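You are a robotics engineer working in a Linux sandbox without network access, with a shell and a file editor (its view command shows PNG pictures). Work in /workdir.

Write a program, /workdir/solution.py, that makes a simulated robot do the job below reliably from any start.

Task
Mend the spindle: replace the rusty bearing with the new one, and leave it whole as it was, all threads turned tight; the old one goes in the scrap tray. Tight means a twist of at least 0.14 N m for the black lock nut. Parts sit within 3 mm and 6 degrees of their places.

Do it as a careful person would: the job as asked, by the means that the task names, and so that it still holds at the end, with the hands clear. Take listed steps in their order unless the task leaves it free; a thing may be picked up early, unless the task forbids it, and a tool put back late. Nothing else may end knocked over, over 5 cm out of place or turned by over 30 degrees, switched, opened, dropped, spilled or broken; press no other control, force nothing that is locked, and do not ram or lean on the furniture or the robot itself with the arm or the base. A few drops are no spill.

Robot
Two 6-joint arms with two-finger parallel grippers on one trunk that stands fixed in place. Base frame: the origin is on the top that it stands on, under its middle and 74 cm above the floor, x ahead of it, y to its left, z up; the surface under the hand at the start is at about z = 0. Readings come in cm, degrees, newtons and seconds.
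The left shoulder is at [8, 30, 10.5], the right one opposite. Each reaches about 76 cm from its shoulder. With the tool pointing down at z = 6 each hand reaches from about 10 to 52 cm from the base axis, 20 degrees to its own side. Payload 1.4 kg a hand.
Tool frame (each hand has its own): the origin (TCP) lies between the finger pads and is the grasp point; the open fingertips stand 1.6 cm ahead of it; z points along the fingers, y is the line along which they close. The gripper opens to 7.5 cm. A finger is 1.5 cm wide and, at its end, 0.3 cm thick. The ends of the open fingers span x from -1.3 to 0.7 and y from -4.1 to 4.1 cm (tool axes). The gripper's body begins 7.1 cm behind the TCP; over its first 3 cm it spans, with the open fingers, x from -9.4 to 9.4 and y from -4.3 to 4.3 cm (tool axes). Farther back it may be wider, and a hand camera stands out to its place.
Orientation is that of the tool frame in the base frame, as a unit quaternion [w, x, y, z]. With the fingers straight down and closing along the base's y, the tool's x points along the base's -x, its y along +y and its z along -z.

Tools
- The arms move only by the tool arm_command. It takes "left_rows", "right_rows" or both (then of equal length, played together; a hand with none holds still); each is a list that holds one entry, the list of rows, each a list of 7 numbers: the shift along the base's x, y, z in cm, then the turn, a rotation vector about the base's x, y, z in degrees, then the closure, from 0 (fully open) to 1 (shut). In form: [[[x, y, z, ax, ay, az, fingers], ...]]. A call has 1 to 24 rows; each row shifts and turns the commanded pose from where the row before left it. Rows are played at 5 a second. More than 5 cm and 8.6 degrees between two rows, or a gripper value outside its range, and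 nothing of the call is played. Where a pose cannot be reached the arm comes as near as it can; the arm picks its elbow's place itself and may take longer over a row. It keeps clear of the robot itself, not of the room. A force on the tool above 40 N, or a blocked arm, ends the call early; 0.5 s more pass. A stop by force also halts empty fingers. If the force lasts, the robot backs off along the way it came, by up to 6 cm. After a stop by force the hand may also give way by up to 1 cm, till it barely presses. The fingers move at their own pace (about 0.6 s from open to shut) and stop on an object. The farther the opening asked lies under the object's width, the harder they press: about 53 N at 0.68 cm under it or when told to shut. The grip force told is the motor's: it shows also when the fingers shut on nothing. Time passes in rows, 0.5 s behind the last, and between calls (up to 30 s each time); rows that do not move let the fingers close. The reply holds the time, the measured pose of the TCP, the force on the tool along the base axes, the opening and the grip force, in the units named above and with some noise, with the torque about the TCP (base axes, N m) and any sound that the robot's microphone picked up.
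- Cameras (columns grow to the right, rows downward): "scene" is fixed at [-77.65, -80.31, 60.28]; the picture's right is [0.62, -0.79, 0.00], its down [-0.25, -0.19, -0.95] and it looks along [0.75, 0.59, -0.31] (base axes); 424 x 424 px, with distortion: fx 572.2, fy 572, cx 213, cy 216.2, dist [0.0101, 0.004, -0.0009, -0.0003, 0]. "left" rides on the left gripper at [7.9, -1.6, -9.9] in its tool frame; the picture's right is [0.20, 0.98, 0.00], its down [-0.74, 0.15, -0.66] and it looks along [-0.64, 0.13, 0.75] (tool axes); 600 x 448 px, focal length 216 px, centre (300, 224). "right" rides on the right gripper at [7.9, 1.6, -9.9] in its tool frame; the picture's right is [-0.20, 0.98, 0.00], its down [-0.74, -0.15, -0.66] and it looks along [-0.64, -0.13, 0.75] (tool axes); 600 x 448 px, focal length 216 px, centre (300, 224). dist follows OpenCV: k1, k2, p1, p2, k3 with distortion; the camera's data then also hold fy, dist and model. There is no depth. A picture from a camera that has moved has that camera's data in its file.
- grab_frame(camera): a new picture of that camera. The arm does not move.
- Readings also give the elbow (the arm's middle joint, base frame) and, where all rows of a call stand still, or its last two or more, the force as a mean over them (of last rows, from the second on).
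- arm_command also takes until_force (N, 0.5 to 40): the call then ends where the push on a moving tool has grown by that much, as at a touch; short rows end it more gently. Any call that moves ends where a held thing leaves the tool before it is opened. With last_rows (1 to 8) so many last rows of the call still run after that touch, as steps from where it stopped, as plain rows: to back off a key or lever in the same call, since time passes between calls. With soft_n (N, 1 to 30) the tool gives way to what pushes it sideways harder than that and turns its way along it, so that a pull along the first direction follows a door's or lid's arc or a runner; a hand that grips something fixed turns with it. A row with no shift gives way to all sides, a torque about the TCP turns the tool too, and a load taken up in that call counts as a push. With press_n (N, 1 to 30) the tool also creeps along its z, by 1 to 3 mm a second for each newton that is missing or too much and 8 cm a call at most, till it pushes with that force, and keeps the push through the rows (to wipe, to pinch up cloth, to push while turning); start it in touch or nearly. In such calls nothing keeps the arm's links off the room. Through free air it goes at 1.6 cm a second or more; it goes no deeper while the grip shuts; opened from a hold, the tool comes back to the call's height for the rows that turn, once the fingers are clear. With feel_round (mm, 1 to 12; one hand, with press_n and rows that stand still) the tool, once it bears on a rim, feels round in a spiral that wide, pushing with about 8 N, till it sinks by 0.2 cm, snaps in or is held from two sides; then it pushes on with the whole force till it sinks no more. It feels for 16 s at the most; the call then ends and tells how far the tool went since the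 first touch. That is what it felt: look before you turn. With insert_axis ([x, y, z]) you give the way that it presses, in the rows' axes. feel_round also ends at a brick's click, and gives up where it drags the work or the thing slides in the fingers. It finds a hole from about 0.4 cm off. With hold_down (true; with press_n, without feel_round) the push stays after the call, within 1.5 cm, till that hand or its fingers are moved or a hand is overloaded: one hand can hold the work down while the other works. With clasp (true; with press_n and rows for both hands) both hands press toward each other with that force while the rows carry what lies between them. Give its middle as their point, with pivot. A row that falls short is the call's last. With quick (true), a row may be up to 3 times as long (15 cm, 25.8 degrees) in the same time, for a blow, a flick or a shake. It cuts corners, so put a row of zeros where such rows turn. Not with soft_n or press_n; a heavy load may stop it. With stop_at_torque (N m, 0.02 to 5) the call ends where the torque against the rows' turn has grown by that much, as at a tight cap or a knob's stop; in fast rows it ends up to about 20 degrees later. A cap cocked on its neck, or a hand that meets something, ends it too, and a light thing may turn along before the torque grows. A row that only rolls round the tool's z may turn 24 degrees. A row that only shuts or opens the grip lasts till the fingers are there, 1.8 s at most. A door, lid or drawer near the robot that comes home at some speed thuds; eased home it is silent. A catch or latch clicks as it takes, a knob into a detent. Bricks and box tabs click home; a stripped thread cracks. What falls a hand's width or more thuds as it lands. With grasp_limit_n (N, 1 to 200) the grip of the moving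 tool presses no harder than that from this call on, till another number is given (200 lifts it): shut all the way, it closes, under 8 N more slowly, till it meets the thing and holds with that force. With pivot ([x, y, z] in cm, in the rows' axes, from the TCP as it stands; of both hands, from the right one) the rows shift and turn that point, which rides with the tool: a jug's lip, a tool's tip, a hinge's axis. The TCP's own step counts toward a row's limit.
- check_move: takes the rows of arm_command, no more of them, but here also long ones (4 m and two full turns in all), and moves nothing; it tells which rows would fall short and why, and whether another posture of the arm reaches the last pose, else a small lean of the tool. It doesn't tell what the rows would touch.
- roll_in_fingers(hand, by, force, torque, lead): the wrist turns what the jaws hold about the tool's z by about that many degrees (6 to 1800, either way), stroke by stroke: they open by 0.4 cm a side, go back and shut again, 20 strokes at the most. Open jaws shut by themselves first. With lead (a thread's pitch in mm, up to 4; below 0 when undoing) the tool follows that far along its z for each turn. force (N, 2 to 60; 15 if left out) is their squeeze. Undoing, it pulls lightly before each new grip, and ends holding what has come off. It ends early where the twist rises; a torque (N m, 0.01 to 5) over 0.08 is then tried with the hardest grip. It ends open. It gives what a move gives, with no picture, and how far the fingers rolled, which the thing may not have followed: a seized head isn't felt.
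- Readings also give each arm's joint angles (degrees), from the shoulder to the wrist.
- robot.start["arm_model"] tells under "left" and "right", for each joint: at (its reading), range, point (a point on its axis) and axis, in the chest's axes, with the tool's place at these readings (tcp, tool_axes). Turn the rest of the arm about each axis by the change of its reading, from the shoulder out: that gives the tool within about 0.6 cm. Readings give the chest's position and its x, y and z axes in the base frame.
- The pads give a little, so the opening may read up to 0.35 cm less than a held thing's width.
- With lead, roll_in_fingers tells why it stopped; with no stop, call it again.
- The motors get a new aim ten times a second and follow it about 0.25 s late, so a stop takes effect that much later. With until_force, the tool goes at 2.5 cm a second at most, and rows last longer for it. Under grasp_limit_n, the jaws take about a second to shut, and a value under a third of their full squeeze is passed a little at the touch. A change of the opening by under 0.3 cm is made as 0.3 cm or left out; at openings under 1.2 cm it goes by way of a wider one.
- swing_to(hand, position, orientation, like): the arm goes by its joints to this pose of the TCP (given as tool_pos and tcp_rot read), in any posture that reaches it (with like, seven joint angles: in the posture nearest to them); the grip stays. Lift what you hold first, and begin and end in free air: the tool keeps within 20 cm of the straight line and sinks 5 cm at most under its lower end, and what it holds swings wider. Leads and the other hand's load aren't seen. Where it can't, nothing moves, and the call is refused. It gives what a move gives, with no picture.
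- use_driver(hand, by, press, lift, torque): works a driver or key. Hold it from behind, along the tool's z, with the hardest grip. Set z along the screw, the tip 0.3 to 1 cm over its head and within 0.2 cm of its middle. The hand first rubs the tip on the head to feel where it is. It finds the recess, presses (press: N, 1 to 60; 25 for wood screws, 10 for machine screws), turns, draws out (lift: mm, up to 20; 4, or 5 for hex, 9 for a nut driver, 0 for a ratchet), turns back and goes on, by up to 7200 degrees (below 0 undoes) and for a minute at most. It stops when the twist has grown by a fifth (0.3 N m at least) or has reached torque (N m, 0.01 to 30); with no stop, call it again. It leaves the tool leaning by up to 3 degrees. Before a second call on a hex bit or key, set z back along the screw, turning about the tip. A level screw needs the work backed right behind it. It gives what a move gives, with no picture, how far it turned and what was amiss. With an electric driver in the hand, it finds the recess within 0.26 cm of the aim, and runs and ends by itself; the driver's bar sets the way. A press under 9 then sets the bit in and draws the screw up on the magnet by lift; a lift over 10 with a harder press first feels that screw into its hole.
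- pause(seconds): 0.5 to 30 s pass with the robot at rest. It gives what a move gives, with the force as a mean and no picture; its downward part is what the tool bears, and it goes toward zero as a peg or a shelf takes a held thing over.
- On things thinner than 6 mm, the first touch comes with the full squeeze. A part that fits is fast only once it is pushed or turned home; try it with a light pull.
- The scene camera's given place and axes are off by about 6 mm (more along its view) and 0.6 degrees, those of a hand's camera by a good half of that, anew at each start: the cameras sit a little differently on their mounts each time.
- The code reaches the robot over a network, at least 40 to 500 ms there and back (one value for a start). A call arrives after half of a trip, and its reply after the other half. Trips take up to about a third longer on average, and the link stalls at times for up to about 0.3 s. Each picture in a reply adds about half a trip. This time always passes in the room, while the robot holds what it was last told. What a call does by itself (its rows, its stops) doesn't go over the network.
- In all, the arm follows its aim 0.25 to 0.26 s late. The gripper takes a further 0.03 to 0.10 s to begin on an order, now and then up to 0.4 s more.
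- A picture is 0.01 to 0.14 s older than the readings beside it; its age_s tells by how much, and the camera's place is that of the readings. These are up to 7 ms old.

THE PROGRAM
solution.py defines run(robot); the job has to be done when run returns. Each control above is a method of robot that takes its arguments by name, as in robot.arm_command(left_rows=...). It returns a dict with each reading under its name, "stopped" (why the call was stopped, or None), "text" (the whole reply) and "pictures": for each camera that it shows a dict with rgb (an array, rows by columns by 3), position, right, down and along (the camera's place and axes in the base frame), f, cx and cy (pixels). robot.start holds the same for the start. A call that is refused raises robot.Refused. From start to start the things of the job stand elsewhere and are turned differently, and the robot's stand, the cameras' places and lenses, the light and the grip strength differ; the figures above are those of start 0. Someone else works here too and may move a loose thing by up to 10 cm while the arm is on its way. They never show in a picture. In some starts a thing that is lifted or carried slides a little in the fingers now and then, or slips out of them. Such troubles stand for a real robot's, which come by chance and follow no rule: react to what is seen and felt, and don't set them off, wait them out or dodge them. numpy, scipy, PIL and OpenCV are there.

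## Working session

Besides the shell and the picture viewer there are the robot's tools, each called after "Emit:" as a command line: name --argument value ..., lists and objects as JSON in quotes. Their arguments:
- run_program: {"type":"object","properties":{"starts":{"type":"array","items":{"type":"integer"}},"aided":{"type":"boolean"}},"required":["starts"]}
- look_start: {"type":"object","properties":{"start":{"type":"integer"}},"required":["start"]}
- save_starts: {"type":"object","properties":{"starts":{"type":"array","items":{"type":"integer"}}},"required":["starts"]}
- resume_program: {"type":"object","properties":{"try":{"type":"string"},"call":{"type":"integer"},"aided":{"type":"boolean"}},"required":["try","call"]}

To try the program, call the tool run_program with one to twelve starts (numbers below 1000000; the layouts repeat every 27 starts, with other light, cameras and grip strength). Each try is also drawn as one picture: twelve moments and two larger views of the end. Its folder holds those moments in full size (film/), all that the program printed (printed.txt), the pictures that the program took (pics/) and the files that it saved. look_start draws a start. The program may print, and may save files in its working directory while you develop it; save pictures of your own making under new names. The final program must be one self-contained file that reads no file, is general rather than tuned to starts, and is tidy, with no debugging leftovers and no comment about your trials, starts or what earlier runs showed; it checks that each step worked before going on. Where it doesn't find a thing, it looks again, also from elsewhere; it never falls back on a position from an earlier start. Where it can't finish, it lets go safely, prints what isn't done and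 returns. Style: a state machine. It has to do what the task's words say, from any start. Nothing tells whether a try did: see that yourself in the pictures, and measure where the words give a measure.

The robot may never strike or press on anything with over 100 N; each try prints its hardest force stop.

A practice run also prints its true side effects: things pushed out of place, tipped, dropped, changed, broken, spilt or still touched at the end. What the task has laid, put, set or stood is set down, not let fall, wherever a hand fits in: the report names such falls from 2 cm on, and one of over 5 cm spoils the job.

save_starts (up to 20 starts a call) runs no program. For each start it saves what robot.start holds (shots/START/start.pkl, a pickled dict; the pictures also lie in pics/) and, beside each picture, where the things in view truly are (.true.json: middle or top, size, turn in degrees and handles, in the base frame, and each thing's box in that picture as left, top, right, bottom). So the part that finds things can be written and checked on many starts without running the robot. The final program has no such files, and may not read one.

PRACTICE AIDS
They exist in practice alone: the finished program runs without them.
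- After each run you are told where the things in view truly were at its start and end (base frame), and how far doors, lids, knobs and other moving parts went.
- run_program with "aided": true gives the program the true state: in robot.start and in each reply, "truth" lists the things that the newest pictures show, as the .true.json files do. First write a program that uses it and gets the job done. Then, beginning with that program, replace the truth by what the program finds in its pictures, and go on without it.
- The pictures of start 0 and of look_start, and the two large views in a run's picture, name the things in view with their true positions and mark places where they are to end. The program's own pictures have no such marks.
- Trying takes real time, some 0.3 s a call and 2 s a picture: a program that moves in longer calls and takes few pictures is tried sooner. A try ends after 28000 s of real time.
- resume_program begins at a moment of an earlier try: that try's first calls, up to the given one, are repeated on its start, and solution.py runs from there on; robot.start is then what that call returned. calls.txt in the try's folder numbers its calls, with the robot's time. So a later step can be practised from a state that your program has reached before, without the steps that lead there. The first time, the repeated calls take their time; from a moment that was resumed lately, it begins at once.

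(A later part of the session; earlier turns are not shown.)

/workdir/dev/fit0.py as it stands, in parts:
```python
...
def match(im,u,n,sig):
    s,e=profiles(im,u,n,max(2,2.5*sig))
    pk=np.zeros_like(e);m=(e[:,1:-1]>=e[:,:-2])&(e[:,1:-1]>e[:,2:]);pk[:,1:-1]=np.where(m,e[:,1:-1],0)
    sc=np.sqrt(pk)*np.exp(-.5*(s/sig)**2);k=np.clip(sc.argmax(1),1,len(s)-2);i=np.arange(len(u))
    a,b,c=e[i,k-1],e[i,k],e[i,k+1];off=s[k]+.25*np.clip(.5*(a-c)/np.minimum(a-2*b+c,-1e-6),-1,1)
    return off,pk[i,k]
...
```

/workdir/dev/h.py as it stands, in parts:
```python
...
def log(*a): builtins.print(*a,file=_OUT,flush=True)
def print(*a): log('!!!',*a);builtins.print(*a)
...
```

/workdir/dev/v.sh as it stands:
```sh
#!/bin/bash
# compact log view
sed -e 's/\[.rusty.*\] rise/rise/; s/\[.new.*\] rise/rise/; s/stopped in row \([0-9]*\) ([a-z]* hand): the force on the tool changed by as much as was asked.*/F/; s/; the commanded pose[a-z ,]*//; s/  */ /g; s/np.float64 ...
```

Emit:
run_program --starts '[2,4,6,9,12,15,17,20,22,25]' --aided true

```text
start 2: the program ran to its end; ended at 1612 s after 746 calls; force stops 0; side effects: sp bearing on the floor; sp upper was dropped, not set down; sp bearing was dropped, not set down; sp worn was dropped, not set down; sp nut was dropped, not set down; sp pulley was dropped, not set down; picture: runs/036_start2/film.png
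truly, at the start (base frame, cm): new bearing middle [5.1, 15.5, 0.7], turned 68.0 degrees; steel spacer sleeve middle [14.0, -5.0, 9.3], turned -90.0 degrees; red bearing middle [14.0, -5.0, 10.6], turned -90.0 degrees; black flinger ring middle [14.0, -5.0, 11.7], turned -90.0 degrees; toothed pulley middle [14.0, -5.0, 12.9], turned -90.0 degrees; brass thrust collar middle [14.0, -5.0, 14.1], turned -90.0 degrees; black lock nut middle [14.0, -5.0, 15.2], turned -90.0 degrees; rusty bearing middle [14.0, -5.0, 7.9], turned -90.0 degrees; scrap top [21.0, -35.0, 0.4], turned -90.0 degrees; oil can middle [47.0, 40.0, 9.3], turned -90.0 degrees; scrap tray middle [21.0, -35.0, 1.5], turned -90.0 degrees; yellow-marked valve body middle [34.5, -53.0, 2.5], turned -90.0 degrees; leaflet middle [43.7, 6.1, 13.3], turned -95.0 degrees
truly, at the end (base frame, cm): 
park: dropped
park: dropped
park: dropped
park: dropped
park: dropped
park: dropped
scrap: dropped
park: dropped
put_on: dropped
find_part: the new bearing was not found
find_part: the new bearing was not found
find_part: the new bearing was not found
find_part: the new bearing was not found
find_part: the new bearing was not found
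find_part: the new bearing was not found
Not done: the new bearing is not on the spindle; the spacer sleeve is not on the spindle; the red bearing is not on the spindle; the flinger ring is not on the spindle; the toothed pulley is not on the spindle; the thrust collar is not on the spindle; the lock nut is not on the spindle; the lock nut has not been tightened.

start 4: the program ran to its end; ended at 509 s after 277 calls; force stops 0; side effects: none; picture: runs/036_start4/film.png
truly, at the start (base frame, cm): new bearing middle [23.3, 3.6, 0.7], turned -91.0 degrees; steel spacer sleeve middle [14.0, -10.0, 9.3], turned -90.0 degrees; red bearing middle [14.0, -10.0, 10.6], turned -90.0 degrees; black flinger ring middle [14.0, -10.0, 11.7], turned -90.0 degrees; toothed pulley middle [14.0, -10.0, 12.9], turned -90.0 degrees; brass thrust collar middle [14.0, -10.0, 14.1], turned -90.0 degrees; black lock nut middle [14.0, -10.0, 15.2], turned -90.0 degrees; rusty bearing middle [14.0, -10.0, 7.9], turned -90.0 degrees; scrap top [21.0, -40.0, 0.4], turned -90.0 degrees; oil can middle [47.0, 35.0, 9.3], turned -90.0 degrees; scrap tray middle [21.0, -40.0, 1.5], turned -90.0 degrees; leaflet middle [42.8, -10.8, 13.3], turned -81.0 degrees; yellow-marked valve body middle [34.5, -58.0, 2.5], turned -90.0 degrees
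truly, at the end (base frame, cm): new bearing middle [23.3, 3.6, 0.7], turned -91.0 degrees; steel spacer sleeve middle [10.9, 8.6, 1.9], turned -89.0 degrees; red bearing middle [10.6, 8.7, 0.6], turned -89.0 degrees; black flinger ring middle [28.3, 27.5, 0.5], turned -17.0 degrees; brass thrust collar middle [18.8, 7.8, 0.4], turned -74.0 degrees; black lock nut middle [16.8, 1.5, 0.6], turned -40.0 degrees; rusty bearing middle [14.0, -10.0, 7.9], turned -90.0 degrees; scrap top [21.0, -40.0, 0.4], turned -90.0 degrees; scrap tray middle [21.0, -40.0, 1.5], turned -90.0 degrees; oil can middle [47.0, 35.0, 9.3], turned -90.0 degrees; leaflet middle [42.8, -10.8, 13.3], turned -81.0 degrees; yellow-marked valve body middle [34.5, -58.0, 2.5], turned -90.0 degrees
park: dropped
park: dropped
park: dropped
park: dropped
park: dropped
park: dropped
take_off: the fingers missed the spacer sleeve
take_off: the fingers missed the spacer sleeve
take_off: the fingers missed the spacer sleeve
take_off: the fingers missed the spacer sleeve
take_off: the fingers missed the spacer sleeve
take_off: the fingers missed the spacer sleeve
Not done: the rusty bearing is not in the scrap tray; the new bearing is not on the spindle; the red bearing is not on the spindle; the flinger ring is not on the spindle; the toothed pulley is not on the spindle; the thrust collar is not on the spindle; the lock nut is not on the spindle; the lock nut has not been tightened.

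start 6: the program ran to its end; ended at 511 s after 264 calls; force stops 0; side effects: none; picture: runs/036_start6/film.png
truly, at the start (base frame, cm): new bearing middle [20.1, 17.6, 0.7], turned 180.0 degrees; steel spacer sleeve middle [14.0, -5.0, 9.3], turned -90.0 degrees; red bearing middle [14.0, -5.0, 10.6], turned -90.0 degrees; black flinger ring middle [14.0, -5.0, 11.7], turned -90.0 degrees; toothed pulley middle [14.0, -5.0, 12.9], turned -90.0 degrees; brass thrust collar middle [14.0, -5.0, 14.1], turned -90.0 degrees; black lock nut middle [14.0, -5.0, 15.2], turned -90.0 degrees; rusty bearing middle [14.0, -5.0, 7.9], turned -90.0 degrees; scrap top [21.0, -35.0, 0.4], turned -90.0 degrees; oil can middle [47.0, 40.0, 9.3], turned -90.0 degrees; scrap tray middle [21.0, -35.0, 1.5], turned -90.0 degrees; yellow-marked valve body middle [34.5, -53.0, 2.5], turned -90.0 degrees; leaflet middle [45.5, -4.2, 13.3], turned -82.0 degrees
truly, at the end (base frame, cm): new bearing middle [20.1, 17.7, 0.7], turned 179.0 degrees; steel spacer sleeve middle [15.4, 12.2, 1.5], turned 23.0 degrees; red bearing middle [12.1, 4.3, 0.6], turned -90.0 degrees; black flinger ring middle [29.3, 31.6, 0.5], turned -8.0 degrees; toothed pulley middle [26.3, 24.6, 0.8], turned -28.0 degrees; brass thrust collar middle [12.8, 11.0, 0.4], turned -82.0 degrees; black lock nut middle [26.9, 10.1, 0.6], turned -74.0 degrees; rusty bearing middle [14.0, -5.0, 7.9], turned -92.0 degrees; scrap top [21.0, -35.0, 0.4], turned -90.0 degrees; scrap tray middle [21.0, -35.0, 1.5], turned -90.0 degrees; oil can middle [47.0, 40.0, 9.3], turned -90.0 degrees; yellow-marked valve body middle [34.5, -53.0, 2.5], turned -90.0 degrees; leaflet middle [45.5, -4.2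, 13.3], turned -82.0 degrees
park: dropped
park: dropped
park: dropped
park: dropped
park: dropped
park: dropped
take_off: the fingers missed the spacer sleeve
take_off: the fingers missed the spacer sleeve
take_off: the fingers missed the spacer sleeve
take_off: the fingers missed the spacer sleeve
take_off: the fingers missed the spacer sleeve
take_off: the fingers missed the spacer sleeve
Not done: the rusty bearing is not in the scrap tray; the new bearing is not on the spindle; the red bearing is not on the spindle; the flinger ring is not on the spindle; the toothed pulley is not on the spindle; the thrust collar is not on the spindle; the lock nut is not on the spindle; the lock nut has not been tightened.

start 9: the program ran to its end; ended at 448 s after 242 calls; force stops 0; side effects: none; picture: runs/036_start9/film.png
truly, at the start (base frame, cm): new bearing middle [10.5, 15.0, 0.7], turned -56.0 degrees; steel spacer sleeve middle [14.0, -5.0, 9.3], turned -90.0 degrees; red bearing middle [14.0, -5.0, 10.6], turned -90.0 degrees; black flinger ring middle [14.0, -5.0, 11.7], turned -90.0 degrees; toothed pulley middle [14.0, -5.0, 12.9], turned -90.0 degrees; brass thrust collar middle [14.0, -5.0, 14.1], turned -90.0 degrees; black lock nut middle [14.0, -5.0, 15.2], turned -90.0 degrees; rusty bearing middle [14.0, -5.0, 7.9], turned -90.0 degrees; scrap top [21.0, -35.0, 0.4], turned -90.0 degrees; oil can middle [47.0, 40.0, 9.3], turned -90.0 degrees; scrap tray middle [21.0, -35.0, 1.5], turned -90.0 degrees; yellow-marked valve body middle [34.5, -53.0, 2.5], turned -90.0 degrees; leaflet middle [41.5, 3.0, 13.3], turned -94.0 degrees
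truly, at the end (base frame, cm): new bearing middle [10.5, 15.0, 0.7], turned -56.0 degrees; steel spacer sleeve middle [22.1, 30.2, 0.7], turned 21.0 degrees; red bearing middle [30.6, 34.6, 0.6], turned -2.0 degrees; black flinger ring middle [26.3, 22.9, 1.6], turned -31.0 degrees; toothed pulley middle [24.9, 20.4, 0.8], turned -42.0 degrees; brass thrust collar middle [12.9, 0.1, 1.6], turned -91.0 degrees; rusty bearing middle [14.0, -5.0, 7.9], turned -90.0 degrees; scrap top [21.0, -35.0, 0.4], turned -90.0 degrees; scrap tray middle [21.0, -35.0, 1.5], turned -90.0 degrees; yellow-marked valve body middle [34.5, -53.0, 2.5], turned -90.0 degrees; leaflet middle [41.5, 3.0, 13.3], turned -94.0 degrees
park: dropped
park: dropped
park: dropped
park: dropped
park: dropped
park: dropped
take_off: the fingers missed the spacer sleeve
take_off: the fingers missed the spacer sleeve
take_off: the fingers missed the spacer sleeve
take_off: the fingers missed the spacer sleeve
take_off: the fingers missed the spacer sleeve
take_off: the fingers missed the spacer sleeve
Not done: the rusty bearing is not in the scrap tray; the new bearing is not on the spindle; the red bearing is not on the spindle; the flinger ring is not on the spindle; the toothed pulley is not on the spindle; the thrust collar is not on the spindle; the lock nut is not on the spindle; the lock nut has not been tightened.

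start 12: the program ran to its end; ended at 2122 s after 1017 calls; force stops 0; side effects: sp worn was dropped, not set down; sp nut was dropped, not set down; sp pulley was dropped, not set down; sp upper was dropped, not set down; picture: runs/036_start12/film.png
truly, at the start (base frame, cm): new bearing middle [13.7, 23.9, 0.7], turned -85.0 degrees; steel spacer sleeve middle [14.0, 5.0, 9.3], turned -90.0 degrees; red bearing middle [14.0, 5.0, 10.6], turned -90.0 degrees; black flinger ring middle [14.0, 5.0, 11.7], turned -90.0 degrees; toothed pulley middle [14.0, 5.0, 12.9], turned -90.0 degrees; brass thrust collar middle [14.0, 5.0, 14.1], turned -90.0 degrees; black lock nut middle [14.0, 5.0, 15.2], turned -90.0 degrees; rusty bearing middle [14.0, 5.0, 7.9], turned -90.0 degrees; scrap top [21.0, -25.0, 0.4], turned -90.0 degrees; yellow-marked valve body middle [34.5, -43.0, 2.5], turned -90.0 degrees; leaflet middle [44.9, 17.0, 13.3], turned -92.0 degrees; scrap tray middle [21.0, -25.0, 1.5], turned -90.0 degrees; oil can middle [47.0, 50.0, 9.3], turned -90.0 degrees
truly, at the end (base frame, cm): new bearing middle [13.9, 24.2, 0.7], turned -79.0 degrees; steel spacer sleeve middle [27.3, 10.7, 0.7], turned -67.0 degrees; red bearing middle [24.8, 41.1, 0.6], turned 16.0 degrees; black flinger ring middle [26.2, 24.6, 0.5], turned -33.0 degrees; toothed pulley middle [2.5, 13.6, 2.3], turned 107.0 degrees; brass thrust collar middle [26.6, 16.8, 0.4], turned -41.0 degrees; black lock nut middle [21.4, 22.0, 0.6], turned 17.0 degrees; rusty bearing middle [20.5, -25.3, 1.1], turned 168.0 degrees; scrap top [21.0, -25.0, 0.4], turned -90.0 degrees; scrap tray middle [21.0, -25.0, 1.5], turned -90.0 degrees; yellow-marked valve body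 middle [34.5, -43.0, 2.5], turned -90.0 degrees; leaflet middle [44.9, 17.0, 13.3], turned -92.0 degrees
park: dropped
park: dropped
park: dropped
find_part: the toothed pulley was not found
find_part: the toothed pulley was not found
find_part: the toothed pulley was not found
park: dropped
park: dropped
park: dropped
scrap: dropped
pick: the new bearing cannot be reached
find_part: the new bearing was not found
find_part: the new bearing was not found
find_part: the new bearing was not found
find_part: the new bearing was not found
find_part: the new bearing was not found
find_part: the new bearing was not found
Not done: the new bearing is not on the spindle; the spacer sleeve is not on the spindle; the red bearing is not on the spindle; the flinger ring is not on the spindle; the toothed pulley is not on the spindle; the thrust collar is not on the spindle; the lock nut is not on the spindle; the lock nut has not been tightened.

start 15: the program ran to its end; ended at 576 s after 285 calls; force stops 0; side effects: none; picture: runs/036_start15/film.png
truly, at the start (base frame, cm): new bearing middle [16.0, 13.8, 0.7], turned -159.0 degrees; steel spacer sleeve middle [14.0, -5.0, 9.3], turned -90.0 degrees; red bearing middle [14.0, -5.0, 10.6], turned -90.0 degrees; black flinger ring middle [14.0, -5.0, 11.7], turned -90.0 degrees; toothed pulley middle [14.0, -5.0, 12.9], turned -90.0 degrees; brass thrust collar middle [14.0, -5.0, 14.1], turned -90.0 degrees; black lock nut middle [14.0, -5.0, 15.2], turned -90.0 degrees; rusty bearing middle [14.0, -5.0, 7.9], turned -90.0 degrees; scrap top [21.0, -35.0, 0.4], turned -90.0 degrees; oil can middle [47.0, 40.0, 9.3], turned -90.0 degrees; scrap tray middle [21.0, -35.0, 1.5], turned -90.0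 degrees; yellow-marked valve body middle [34.5, -53.0, 2.5], turned -90.0 degrees; leaflet middle [44.7, 0.4, 13.3], turned -90.0 degrees
truly, at the end (base frame, cm): new bearing middle [15.4, 13.8, 0.7], turned -161.0 degrees; steel spacer sleeve middle [17.5, 7.2, 1.6], turned 96.0 degrees; red bearing middle [32.3, 32.6, 0.6], turned 1.0 degrees; black flinger ring middle [27.1, 26.1, 0.5], turned -24.0 degrees; toothed pulley middle [15.6, 9.8, 1.6], turned -70.0 degrees; black lock nut middle [19.0, 13.7, 1.4], turned -147.0 degrees; rusty bearing middle [14.0, -5.0, 7.9], turned -89.0 degrees; scrap top [21.0, -35.0, 0.4], turned -90.0 degrees; scrap tray middle [21.0, -35.0, 1.5], turned -90.0 degrees; oil can middle [47.0, 40.0, 9.3], turned -90.0 degrees; yellow-marked valve body middle [34.5, -53.0, 2.5], turned -90.0 degrees; leaflet middle [44.7, 0.4, 13.3], turned -90.0 degrees
take_off: the lock nut has left the fingers
park: dropped
park: dropped
park: dropped
park: dropped
park: dropped
park: dropped
take_off: the fingers missed the spacer sleeve
take_off: the fingers missed the spacer sleeve
take_off: the fingers missed the spacer sleeve
take_off: the fingers missed the spacer sleeve
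take_off: the fingers missed the spacer sleeve
take_off: the fingers missed the spacer sleeve
Not done: the rusty bearing is not in the scrap tray; the new bearing is not on the spindle; the red bearing is not on the spindle; the flinger ring is not on the spindle; the toothed pulley is not on the spindle; the thrust collar is not on the spindle; the lock nut is not on the spindle; the lock nut has not been tightened.

start 17: the program ran to its end; ended at 665 s after 394 calls; force stops 0; side effects: none; picture: runs/036_start17/film.png
truly, at the start (base frame, cm): new bearing middle [6.9, 10.6, 0.7], turned -30.0 degrees; steel spacer sleeve middle [14.0, -5.0, 9.3], turned -90.0 degrees; red bearing middle [14.0, -5.0, 10.6], turned -90.0 degrees; black flinger ring middle [14.0, -5.0, 11.7], turned -90.0 degrees; toothed pulley middle [14.0, -5.0, 12.9], turned -90.0 degrees; brass thrust collar middle [14.0, -5.0, 14.1], turned -90.0 degrees; black lock nut middle [14.0, -5.0, 15.2], turned -90.0 degrees; rusty bearing middle [14.0, -5.0, 7.9], turned -90.0 degrees; scrap top [21.0, -35.0, 0.4], turned -90.0 degrees; oil can middle [47.0, 40.0, 9.3], turned -90.0 degrees; scrap tray middle [21.0, -35.0, 1.5], turned -90.0 degrees; yellow-marked valve body middle [34.5, -53.0, 2.5], turned -90.0 degrees; leaflet middle [33.3, -2.7, 13.3], turned -89.0 degrees
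truly, at the end (base frame, cm): 
park: dropped
park: dropped
take_off: the toothed pulley has left the fingers
park: dropped
park: dropped
park: dropped
park: dropped
take_off: the rusty bearing has left the fingers
scrap: dropped
pick: the new bearing is not where it was
pick: the new bearing is not where it was
pick: the new bearing is not where it was
pick: the new bearing is not where it was
pick: the new bearing is not where it was
pick: the new bearing is not where it was
Not done: the new bearing is not on the spindle; the spacer sleeve is not on the spindle; the red bearing is not on the spindle; the flinger ring is not on the spindle; the toothed pulley is not on the spindle; the thrust collar is not on the spindle; the lock nut is not on the spindle; the lock nut has not been tightened.

start 20: the program ran to its end; ended at 1519 s after 924 calls; force stops 0; side effects: sp worn was dropped, not set down; sp upper was dropped, not set down; sp nut was dropped, not set down; sp bearing was dropped, not set down; sp pulley was dropped, not set down; picture: runs/036_start20/film.png
truly, at the start (base frame, cm): steel spacer sleeve middle [14.0, 5.0, 9.3], turned -90.0 degrees; red bearing middle [14.0, 5.0, 10.6], turned -90.0 degrees; black flinger ring middle [14.0, 5.0, 11.7], turned -90.0 degrees; toothed pulley middle [14.0, 5.0, 12.9], turned -90.0 degrees; brass thrust collar middle [14.0, 5.0, 14.1], turned -90.0 degrees; black lock nut middle [14.0, 5.0, 15.2], turned -90.0 degrees; rusty bearing middle [14.0, 5.0, 7.9], turned -90.0 degrees; scrap top [21.0, -25.0, 0.4], turned -90.0 degrees; scrap tray middle [21.0, -25.0, 1.5], turned -90.0 degrees; yellow-marked valve body middle [34.5, -43.0, 2.5], turned -90.0 degrees;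 oil can middle [47.0, 50.0, 9.3], turned -90.0 degrees; leaflet middle [44.7, -6.6, 13.3], turned -78.0 degrees
truly, at the end (base frame, cm): new bearing middle [14.0, 5.0, 7.9], turned 21.0 degrees; steel spacer sleeve middle [36.8, 24.6, 1.5], turned 136.0 degrees; red bearing middle [14.0, 5.0, 9.2], turned -91.0 degrees; black flinger ring middle [14.0, 5.0, 10.3], turned -116.0 degrees; toothed pulley middle [14.0, 5.0, 11.5], turned -92.0 degrees; brass thrust collar middle [14.0, 5.0, 12.7], turned -83.0 degrees; black lock nut middle [32.9, 21.6, 0.6], turned -134.0 degrees; rusty bearing middle [19.9, -24.7, 1.1], turned 160.0 degrees; scrap top [21.0, -25.0, 0.4], turned -90.0 degrees; scrap tray middle [21.0, -25.0, 1.5], turned -90.0 degrees; yellow-marked valve body middle [34.5, -43.0, 2.5], turned -90.0 degrees; leaflet middle [44.7, -6.6, 13.3], turned -78.0 degrees
park: dropped
park: dropped
park: dropped
take_off: the flinger ring sticks on the shaft
park: dropped
park: dropped
park: dropped
scrap: dropped
park: dropped
pick: the fingers did not get round the new bearing
pick: the fingers did not get round the new bearing
pick: the fingers did not get round the new bearing
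pick: the fingers did not get round the new bearing
pick: the new bearing has left the fingers
put_on: dropped
put_on: dropped
put_on: dropped
pick: the flinger ring is not where it was
put_on: dropped
put_on: the flinger ring is not on the shaft
pick: the flinger ring is not where it was
find_part: the flinger ring was not found
put_on: dropped
put_on: dropped
put_on: the thrust collar is not on the shaft
pick: the thrust collar is not where it was
pick: the thrust collar is not where it was
pick: the thrust collar is not where it was
pick: the thrust collar is not where it was
pick: the thrust collar is not where it was
pick: the thrust collar is not where it was
Not done: the thrust collar is not on the spindle; the lock nut is not on the spindle; the lock nut has not been tightened.

start 22: the program ran to its end; ended at 688 s after 410 calls; force stops 0; side effects: sp nut on the floor; sp bearing was dropped, not set down; sp pulley was dropped, not set down; sp upper was dropped, not set down; sp nut was dropped, not set down; sp worn was dropped, not set down; picture: runs/036_start22/film.png
truly, at the start (base frame, cm): new bearing middle [23.7, 15.6, 0.7], turned -34.0 degrees; steel spacer sleeve middle [14.0, 5.0, 9.3], turned -90.0 degrees; red bearing middle [14.0, 5.0, 10.6], turned -90.0 degrees; black flinger ring middle [14.0, 5.0, 11.7], turned -90.0 degrees; toothed pulley middle [14.0, 5.0, 12.9], turned -90.0 degrees; brass thrust collar middle [14.0, 5.0, 14.1], turned -90.0 degrees; black lock nut middle [14.0, 5.0, 15.2], turned -90.0 degrees; rusty bearing middle [14.0, 5.0, 7.9], turned -90.0 degrees; scrap top [21.0, -25.0, 0.4], turned -90.0 degrees; yellow-marked valve body middle [34.5, -43.0, 2.5], turned -90.0 degrees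; leaflet middle [41.6, 13.9, 13.3], turned -93.0 degrees; scrap tray middle [21.0, -25.0, 1.5], turned -90.0 degrees; oil can middle [47.0, 50.0, 9.3], turned -90.0 degrees
truly, at the end (base frame, cm): new bearing middle [26.0, 22.4, 0.7], turned -30.0 degrees; steel spacer sleeve middle [26.5, 29.5, 0.7], turned -19.0 degrees; red bearing middle [27.2, 43.8, 0.6], turned 13.0 degrees; black flinger ring middle [11.7, 11.9, 1.4], turned -85.0 degrees; toothed pulley middle [17.9, 41.8, 0.8], turned -13.0 degrees; brass thrust collar middle [24.6, 22.6, 1.8], turned -52.0 degrees; rusty bearing middle [20.9, -25.3, 1.1], turned 171.0 degrees; scrap top [21.0, -25.0, 0.4], turned -90.0 degrees; scrap tray middle [21.0, -25.0, 1.5], turned -90.0 degrees; yellow-marked valve body middle [34.5, -43.0, 2.5], turned -90.0 degrees; leaflet middle [41.6, 13.9, 13.3], turned -93.0 degrees; oil can middle [47.0, 50.0, 9.3], turned -90.0 degrees
park: dropped
park: dropped
park: dropped
park: dropped
park: dropped
park: dropped
scrap: dropped
park: dropped
pick: the new bearing is not where it was
put_on: dropped
pick: the new bearing is not where it was
pick: the new bearing is not where it was
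pick: the new bearing is not where it was
pick: the new bearing is not where it was
pick: the new bearing is not where it was
Not done: the new bearing is not on the spindle; the spacer sleeve is not on the spindle; the red bearing is not on the spindle; the flinger ring is not on the spindle; the toothed pulley is not on the spindle; the thrust collar is not on the spindle; the lock nut is not on the spindle; the lock nut has not been tightened.

start 25: the program ran to its end; ended at 813 s after 391 calls; force stops 0; side effects: none; picture: runs/036_start25/film.png
truly, at the start (base frame, cm): new bearing middle [16.1, 23.9, 0.7], turned 75.0 degrees; steel spacer sleeve middle [14.0, 5.0, 9.3], turned -90.0 degrees; red bearing middle [14.0, 5.0, 10.6], turned -90.0 degrees; black flinger ring middle [14.0, 5.0, 11.7], turned -90.0 degrees; toothed pulley middle [14.0, 5.0, 12.9], turned -90.0 degrees; brass thrust collar middle [14.0, 5.0, 14.1], turned -90.0 degrees; black lock nut middle [14.0, 5.0, 15.2], turned -90.0 degrees; rusty bearing middle [14.0, 5.0, 7.9], turned -90.0 degrees; yellow-marked valve body middle [34.5, -43.0, 2.5], turned -90.0 degrees; leaflet middle [41.6, 14.6, 13.3], turned -99.0 degrees; scrap tray middle [21.0, -25.0, 1.5], turned -90.0 degrees; oil can middle [47.0, 50.0, 9.3], turned -90.0 degrees
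truly, at the end (base frame, cm): new bearing middle [16.1, 24.0, 0.7], turned 76.0 degrees; red bearing middle [7.1, 17.4, 2.0], turned -50.0 degrees; brass thrust collar middle [28.3, 45.1, 0.4], turned 6.0 degrees; black lock nut middle [20.8, 13.0, 0.6], turned 131.0 degrees; rusty bearing middle [14.0, 5.0, 7.9], turned -95.0 degrees; scrap top [21.0, -25.0, 0.4], turned -90.0 degrees; scrap tray middle [21.0, -25.0, 1.5], turned -90.0 degrees; yellow-marked valve body middle [34.5, -43.0, 2.5], turned -90.0 degrees; leaflet middle [41.6, 14.6, 13.3], turned -99.0 degrees; oil can middle [47.0, 50.0, 9.3], turned -90.0 degrees
park: dropped
park: dropped
park: dropped
park: dropped
park: dropped
find_part: the red bearing was not found
park: dropped
take_off: the fingers missed the spacer sleeve
take_off: the fingers missed the spacer sleeve
take_off: the fingers missed the spacer sleeve
take_off: the fingers missed the spacer sleeve
take_off: the fingers missed the spacer sleeve
take_off: the fingers missed the spacer sleeve
Not done: the rusty bearing is not in the scrap tray; the new bearing is not on the spindle; the red bearing is not on the spindle; the flinger ring is not on the spindle; the toothed pulley is not on the spindle; the thrust collar is not on the spindle; the lock nut is not on the spindle; the lock nut has not been tightened.
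```

```bash
cd /workdir && for f in runs/036_*/log.txt; do echo "## $f"; dev/v.sh $f | grep -E "DROP|LANDED" | sed -e 's/lag.*//' -e 's/ DROP//' -e "s/[(),']//g" | paste - - | cut -c1-170; done
```

```text
## runs/036_start12/log.txt
 105 park lock nut 3 14 load [17.01 10.99 17.34] 	 LANDED lock nut [21.4 22.0 0.6] 180 S [13.4 4.54]
 125 park thrust collar 2 14 load [14.68 10.45 17.51] 	 LANDED thrust collar [14.0 5.0 14.1] 0 S [13.41 4.56]
 163 park toothed pulley 3 23 load [17.23 12.13 17.14] 	 LANDED toothed pulley [2.5 13.6 2.3] 90 S [13.42 4.58]
 443 park flinger ring 11 23 load [27.14 30.17 17.25] 	 LANDED flinger ring [26.2 24.6 0.5] 0 S [13.41 4.61]
 461 park red bearing 18 23 load [27.43 43.17 14.2] 	 LANDED red bearing [24.8 41.1 0.6] 0 S [13.42 4.61]
 478 park spacer sleeve 2 14 load [14.28 10.07 17.34] 	 LANDED spacer sleeve [14.0 5.0 9.3] 0 S [13.41 4.62]
 518 scrap rusty bearing 8 21 load [17.19 -13.69 17.46] 	 LANDED rusty bearing [14.0 -10.2 0.7] 0 S [13.42 4.63]
## runs/036_start15/log.txt
 98 park lock nut 11 16 load [22.99 11.49 13.86] 	 LANDED lock nut [19.0 13.7 1.4] 152 S [13.7 -5.18]
 121 park thrust collar 2 16 load [12.06 3.09 17.83] 	 LANDED thrust collar [14.0 -5.0 14.1] 0 S [13.7 -5.19]
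 160 park toothed pulley 8 22 load [20.87 14.61 17.35] 	 LANDED toothed pulley [15.6 9.8 1.6] 22 S [13.71 -5.2]
 176 park flinger ring 16 23 load [28.94 31.53 17.48] 	 LANDED flinger ring [27.1 26.1 0.5] 0 S [13.71 -5.2]
 194 park red bearing 10 11 load [31.01 32.85 8.11] 	 LANDED red bearing [32.3 32.6 0.6] 0 S [13.71 -5.2]
 211 park spacer sleeve 2 17 load [12.02 2.92 17.22] 	 LANDED spacer sleeve [17.5 7.2 1.6] 53 S [13.71 -5.2]
## runs/036_start17/log.txt
 87 park lock nut 12 22 load [26.48 22.83 17.4] 	 LANDED lock nut [20.7 16.7 0.6] 0 S [14.73 -5.26]
 110 park thrust collar 4 22 load [11.44 8.7 17.53] 	 LANDED thrust collar [12.5 8.0 0.4] 180 S [14.74 -5.28]
 140 park toothed pulley 3 22 load [12.03 6.24 17.16] 	 LANDED toothed pulley None None S [14.74 -5.28]
 162 park flinger ring 6 22 load [15.79 10.89 17.73] 	 LANDED flinger ring None None S [14.74 -5.28]
 181 park red bearing 2 22 load [12.68 3.61 17.47] 	 LANDED red bearing None None S [14.75 -5.27]
 205 park spacer sleeve 10 12 load [30.87 29.63 7.89] 	 LANDED spacer sleeve None None S [14.75 -5.27]
 239 scrap rusty bearing 2 23 load [15.48 -10.94 17.46] 	 LANDED rusty bearing None None S [14.75 -5.27]
## runs/036_start2/log.txt
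 87 park lock nut 4 15 load [11.3 8.42 17.5] 	 LANDED lock nut [12.6 17.3 0.6] 0 S [14.44 -5.51]
 107 park thrust collar 1 15 load [13.36 -0.25 17.64] 	 LANDED thrust collar [14.0 -5.0 14.1] 0 S [14.44 -5.54]
 146 park toothed pulley 11 24 load [25.39 20.73 17.19] 	 LANDED toothed pulley [22.1 15.3 0.8] 0 S [14.44 -5.55]
 164 park flinger ring 10 11 load [29.79 36.8 7.93] 	 LANDED flinger ring [29.8 36.4 0.5] 0 S [14.45 -5.55]
 185 park red bearing 16 27 load [26.2 33.7 17.27] 	 LANDED red bearing [26.5 28.1 0.6] 180 S [14.45 -5.55]
 201 park spacer sleeve 18 26 load [24.71 39.92 17.44] 	 LANDED spacer sleeve None None S [14.45 -5.55]
 219 scrap rusty bearing 6 21 load [21.85 -17.89 17.31] 	 LANDED rusty bearing None None S [14.45 -5.54]
 281 park new bearing 6 26 load [11.31 12.39 17.35] 	 LANDED new bearing None None S [14.46 -5.54]
 300 put_on new bearing 14 14 load-S [-0.16 0.26 17.28] 	 LANDED new bearing None None S [14.46 -5.54]
## runs/036_start20/log.txt
 99 park lock nut 13 16 load [30.74 23.8 9.12] 	 LANDED lock nut [32.9 21.5 0.6] 0 S [13.37 5.61]
 118 park thrust collar 1 19 load-S [-0.22 4.39 16.82] 	 LANDED thrust collar [14.0 5.0 14.1] 0 S [13.38 5.64]
 159 park toothed pulley 10 10 load [29.8 37.71 8.08] 	 LANDED toothed pulley [31.9 35.6 0.8] 0 S [13.37 5.67]
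 199 park flinger ring 9 23 load [26.55 26.2 17.11] 	 LANDED flinger ring [21.3 21.9 0.5] 0 S [13.36 5.69]
 218 park red bearing 11 23 load [26.95 31.49 17.41] 	 LANDED red bearing [27.8 22.6 0.6] 0 S [13.36 5.69]
 235 park spacer sleeve 4 23 load [19.97 14.15 17.66] 	 LANDED spacer sleeve [33.9 31.2 0.7] 180 S [13.36 5.7]
 255 scrap rusty bearing 15 22 load [22.09 -22.02 17.06] 	 LANDED rusty bearing [19.9 -24.7 1.1] 180 S [13.37 5.7]
 286 park new bearing 7 20 load [24.65 27.24 17.2] 	 LANDED new bearing [23.7 18.7 1.2] 14 S [13.37 5.7]
 379 put_on new bearing 4 16 load [20.48 18.31 17.48] 	 LANDED new bearing [22.7 17.2 0.7] 0 S [13.37 5.7]
 430 put_on spacer sleeve 10 18 load [16.4 11.05 17.42] 	 LANDED spacer sleeve [35.0 25.2 1.5] 90 S [13.37 5.7]
 452 put_on red bearing 4 16 load [25.66 23.56 17.48] 	 LANDED red bearing [28.0 22.7 0.6] 0 S [13.37 5.7]
 528 put_on flinger ring 8 20 load [19.99 17.39 17.39] 	 LANDED flinger ring [22.5 18.9 0.5] 0 S [13.38 5.69]
 734 put_on toothed pulley 8 21 load [26.97 26.5 16.78] 	 LANDED toothed pulley [29.3 31.8 0.8] 0 S [13.39 5.69]
 782 put_on thrust collar 9 20 load [25.05 20.28 17.7] 	 LANDED thrust collar [29.4 23.5 0.4] 0 S [13.38 5.69]
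## runs/036_start22/log.txt
 91 park lock nut 2 23 load [15.71 10.49 17.57] 	 LANDED lock nut [18.0 56.9 -73.4] 0 S [14.22 5.04]
 173 park thrust collar 8 23 load [25.85 22.76 17.27] 	 LANDED thrust collar [22.2 16.5 1.8] 0 S [14.21 5.06]
 195 park toothed pulley 18 22 load [26.65 43.8 10.7] 	 LANDED toothed pulley [17.9 41.8 0.8] 0 S [14.22 5.07]
 219 park flinger ring 4 23 load [19.66 13.43 17.36] 	 LANDED flinger ring [11.7 11.9 1.4] 23 S [14.22 5.07]
 237 park red bearing 10 12 load [27.11 43.64 8.3] 	 LANDED red bearing [27.2 43.8 0.6] 0 S [14.22 5.07]
 254 park spacer sleeve 13 25 load [26.11 36.33 16.93] 	 LANDED spacer sleeve [26.5 29.5 0.7] 0 S [14.22 5.07]
 275 scrap rusty bearing 12 22 load [20.74 -18.14 17.36] 	 LANDED rusty bearing None None S [14.23 5.09]
 325 park new bearing 9 22 load [28.29 32.05 18.07] 	 LANDED new bearing None None S [14.23 5.1]
 358 put_on new bearing 7 20 load [24.07 18.39 17.15] 	 LANDED new bearing [26.0 22.4 0.7] 0 S [14.24 5.1]
## runs/036_start25/log.txt
 93 park lock nut 6 22 load [24.17 17.54 17.43] 	 LANDED lock nut [20.8 13.0 0.6] 0 S [14.75 4.59]
 111 park thrust collar 10 13 load [28.13 41.66 8.82] 	 LANDED thrust collar [28.3 45.1 0.4] 0 S [14.76 4.59]
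 133 park toothed pulley 10 15 load [23.82 47.54 13.93] 	 LANDED toothed pulley [19.7 45.8 0.8] 0 S [14.75 4.59]
 153 park flinger ring 18 27 load [19.4 46.47 17.21] 	 LANDED flinger ring [21.3 42.9 1.5] 153 S [14.75 4.58]
 172 park red bearing 2 14 load [15.46 10.52 17.54] 	 LANDED red bearing [10.4 13.1 2.1] 90 S [14.74 4.57]
 306 park spacer sleeve 4 14 load [19.45 13.04 17.47] 	 LANDED spacer sleeve [16.9 19.7 0.7] 0 S [14.75 4.56]
## runs/036_start4/log.txt
 89 park lock nut 6 12 load [17.04 7.3 16.3] 	 LANDED lock nut [16.8 1.5 0.6] 0 S [14.68 -9.89]
 111 park thrust collar 2 16 load [12.86 -2.09 17.38] 	 LANDED thrust collar [14.0 -10.0 14.1] 0 S [14.68 -9.89]
 153 park toothed pulley 10 11 load [29.12 20.42 7.92] 	 LANDED toothed pulley [29.6 19.3 0.8] 0 S [14.68 -9.9]
 174 park flinger ring 18 23 load [31.13 28.51 14.32] 	 LANDED flinger ring [28.3 27.5 0.5] 0 S [14.68 -9.9]
 196 park red bearing 8 18 load [16.44 11.3 17.46] 	 LANDED red bearing [10.6 8.7 0.6] 0 S [14.68 -9.9]
 212 park spacer sleeve 8 18 load [15.8 10.99 17.5] 	 LANDED spacer sleeve [10.9 8.6 1.9] 0 S [14.69 -9.91]
## runs/036_start6/log.txt
 95 park lock nut 12 16 load [23.88 11.23 10.83] 	 LANDED lock nut [26.9 10.1 0.6] 180 S [14.39 -5.47]
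 116 park thrust collar 8 15 load [19.71 12.29 17.15] 	 LANDED thrust collar [12.8 11.1 0.4] 0 S [14.4 -5.49]
 137 park toothed pulley 15 20 load [30.65 25.26 14.18] 	 LANDED toothed pulley [26.3 24.6 0.8] 0 S [14.4 -5.48]
 158 park flinger ring 10 14 load [31.03 31.61 10.58] 	 LANDED flinger ring [29.3 31.6 0.5] 0 S [14.4 -5.49]
 175 park red bearing 5 15 load [13.26 9.86 17.79] 	 LANDED red bearing [12.1 4.3 0.6] 0 S [14.41 -5.49]
 193 park spacer sleeve 11 15 load [20.88 11.42 11.01] 	 LANDED spacer sleeve [15.4 12.2 1.5] 90 S [14.41 -5.49]
## runs/036_start9/log.txt
 83 park lock nut 15 15 load [21.42 10.44 7.97] 	 LANDED lock nut [19.8 11.4 0.6] 0 S [14.13 -5.13]
 101 park thrust collar 4 24 load [10.98 8.73 17.12] 	 LANDED thrust collar [12.9 0.1 1.6] 0 S [14.14 -5.15]
 123 park toothed pulley 13 23 load [27.24 26.83 17.1] 	 LANDED toothed pulley [24.9 20.4 0.8] 0 S [14.14 -5.15]
 141 park flinger ring 14 23 load [27.87 29.63 17.64] 	 LANDED flinger ring [26.3 22.9 1.6] 30 S [14.14 -5.15]
 158 park red bearing 10 11 load [30.2 34.71 8.07] 	 LANDED red bearing [30.6 34.6 0.6] 0 S [14.14 -5.15]
 176 park spacer sleeve 10 12 load [28.12 41.25 7.62] 	 LANDED spacer sleeve [22.1 30.2 0.7] 0 S [14.14 -5.16]
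```

```bash
cd /workdir && python3 - <<'E'
import re,glob,numpy as np
T=[];F=[]
for f in glob.glob('runs/036_*/log.txt')+glob.glob('runs/01[5-9]_*/log.txt'):
    S=None
    for l in open(f):
        m=re.match(r'\s+shaft (\d+) ([a-z ]+?) (None|\[.*?\]) rate ([\d.]+) ?(true \[(.*?)\] tilt (\d+))?',l)
        if m:
            n,name,pl,rate,_,tp,tilt=m.groups()
            pl=None if pl=='None' else np.array(pl[1:-1].split(),float)
            tp=None if tp is None else np.array(tp.split(),float)
            on=tp is not None and abs(tp[0]-14)<.8 and tp[2]>6
            ok=on and pl is not None and abs(pl[2]-tp[2])<.3
            (T if ok else F).append((float(rate),name,f[5:-8],n,pl,tp))
for name in sorted({t[1] for t in T}):
    r=np.array([t[0] for t in T if t[1]==name]);print(name,len(r),np.sort(r)[:6],np.median(r))
for t in sorted(F,key=lambda t:-t[0])[:45]: print(t)
E
```

```text
flinger ring 50 [0.68 0.7  0.71 0.72 0.72 0.72] 0.75
lock nut 335 [0.43 0.43 0.44 0.44 0.44 0.45] 0.65
new bearing 20 [0.78 0.78 0.78 0.79 0.79 0.79] 0.8
red bearing 50 [0.76 0.77 0.78 0.78 0.78 0.78] 0.8
rusty bearing 23 [0.59 0.61 0.63 0.65 0.66 0.66] 0.68
spacer sleeve 52 [0.65 0.65 0.65 0.66 0.66 0.66] 0.705
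thrust collar 85 [0.6  0.6  0.6  0.61 0.61 0.61] 0.67
toothed pulley 51 [0.76 0.78 0.78 0.79 0.8  0.8 ] 0.83
(0.79, 'red bearing', '036_start17', '172', array([0. , 0. , 9.9]), None)
(0.74, 'rusty bearing', '036_start17', '226', array([0. , 0. , 7.2]), None)
(0.74, 'spacer sleeve', '036_start4', '220', array([0. , 0. , 8.6]), array([10.9,  8.6,  1.2]))
(0.73, 'flinger ring', '036_start17', '148', array([ 0.  ,  0.  , 11.15]), None)
(0.71, 'rusty bearing', '036_start17', '215', array([0. , 0. , 7.2]), None)
(0.71, 'rusty bearing', '036_start17', '228', array([0. , 0. , 7.2]), None)
(0.7, 'spacer sleeve', '036_start17', '195', array([0.  , 0.  , 8.55]), None)
(0.7, 'rusty bearing', '036_start2', '210', array([0.  , 0.  , 7.15]), None)
(0.63, 'lock nut', '016_start20', '85', array([-0.32,  0.  , 15.95]), array([14. ,  5. , 15.5]))
(0.61, 'lock nut', '016_start20', '81', array([-0.32,  0.  , 15.9 ]), array([14. ,  5. , 15.4]))
(0.52, 'lock nut', '016_start20', '71', array([-0.08,  0.08, 15.45]), array([14. ,  5. , 15.1]))
(0.49, 'lock nut', '016_start20', '62', array([-0.08,  0.08, 15.15]), array([14. ,  5. , 14.8]))
(0.44, 'lock nut', '036_start6', '76', array([ 0.32, -0.24, 15.9 ]), array([14. , -5. , 15.4]))
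(0.44, 'spacer sleeve', '036_start6', '203', array([ 0.  , -0.08,  8.45]), array([15.4, 12.2,  0.8]))
(0.44, 'spacer sleeve', '036_start6', '245', array([-0.4 , -0.64, 16.25]), array([15.4, 12.2,  0.8]))
(0.44, 'spacer sleeve', '036_start25', '314', array([ 0.  , -0.08,  8.4 ]), None)
(0.43, 'spacer sleeve', '036_start15', '278', array([0.  , 0.  , 8.25]), array([17.5,  7.2,  0.9]))
(0.43, 'spacer sleeve', '036_start25', '342', array([0.  , 0.08, 8.2 ]), None)
(0.42, 'spacer sleeve', '036_start15', '221', array([0. , 0. , 8.4]), array([17.5,  7.2,  0.9]))
(0.42, 'spacer sleeve', '036_start15', '247', array([ 0.  , -0.08,  8.4 ]), array([17.5,  7.2,  0.9]))
(0.42, 'spacer sleeve', '036_start15', '257', array([ 0.  , -0.08,  8.4 ]), array([17.5,  7.2,  0.9]))
(0.42, 'spacer sleeve', '036_start25', '316', array([ 0.  , -0.08,  8.45]), None)
(0.41, 'spacer sleeve', '036_start9', '188', array([ 0.  , -0.08,  8.35]), array([22.1, 30.2,  0. ]))
(0.41, 'spacer sleeve', '036_start9', '217', array([ 0.  , -0.08,  8.45]), array([22.1, 30.2,  0. ]))
(0.41, 'spacer sleeve', '036_start6', '257', array([0.  , 0.  , 8.55]), array([15.4, 12.2,  0.8]))
(0.41, 'spacer sleeve', '036_start15', '219', array([0.  , 0.  , 8.45]), array([17.5,  7.2,  0.9]))
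(0.41, 'spacer sleeve', '036_start4', '241', array([0.  , 0.  , 8.55]), array([10.9,  8.6,  1.2]))
(0.41, 'spacer sleeve', '036_start4', '262', array([ 0.  , -0.08,  8.4 ]), array([10.9,  8.6,  1.2]))
(0.41, 'spacer sleeve', '036_start4', '271', array([ 0.  , -0.08,  8.5 ]), array([10.9,  8.6,  1.2]))
(0.41, 'spacer sleeve', '036_start25', '355', array([0. , 0. , 8.5]), None)
(0.41, 'spacer sleeve', '036_start25', '381', array([-0.08,  0.08,  8.2 ]), None)
(0.4, 'spacer sleeve', '036_start9', '186', array([0.  , 0.  , 8.55]), array([22.1, 30.2,  0. ]))
(0.4, 'spacer sleeve', '036_start9', '199', array([ 0.  , -0.08,  8.45]), array([22.1, 30.2,  0. ]))
(0.4, 'spacer sleeve', '036_start9', '226', array([0. , 0. , 8.5]), array([22.1, 30.2,  0. ]))
(0.4, 'spacer sleeve', '036_start6', '236', array([0.  , 0.  , 8.55]), array([15.4, 12.2,  0.8]))
(0.4, 'spacer sleeve', '036_start4', '250', array([0. , 0. , 8.6]), array([10.9,  8.6,  1.2]))
(0.4, 'spacer sleeve', '036_start20', '438', array([0.  , 0.  , 8.45]), array([35. , 25.2,  0.8]))
(0.4, 'spacer sleeve', '036_start25', '329', array([0. , 0. , 8.5]), None)
(0.39, 'spacer sleeve', '036_start9', '208', array([ 0.  , -0.08,  8.35]), array([22.1, 30.2,  0. ]))
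(0.39, 'spacer sleeve', '036_start9', '236', array([0. , 0. , 8.6]), array([22.1, 30.2,  0. ]))
(0.39, 'spacer sleeve', '036_start6', '201', array([0. , 0. , 8.5]), array([15.4, 12.2,  0.8]))
(0.39, 'spacer sleeve', '036_start6', '217', array([0.  , 0.  , 8.55]), array([15.4, 12.2,  0.8]))
(0.39, 'spacer sleeve', '036_start4', '222', array([0.  , 0.  , 8.55]), array([10.9,  8.6,  1.2]))
(0.39, 'spacer sleeve', '036_start4', '232', array([ 0.  , -0.08,  8.45]), array([10.9,  8.6,  1.2]))
(0.39, 'thrust collar', '036_start20', '882', array([-0.08, -0.08, 13.55]), array([14. ,  5. , 12.3]))
```

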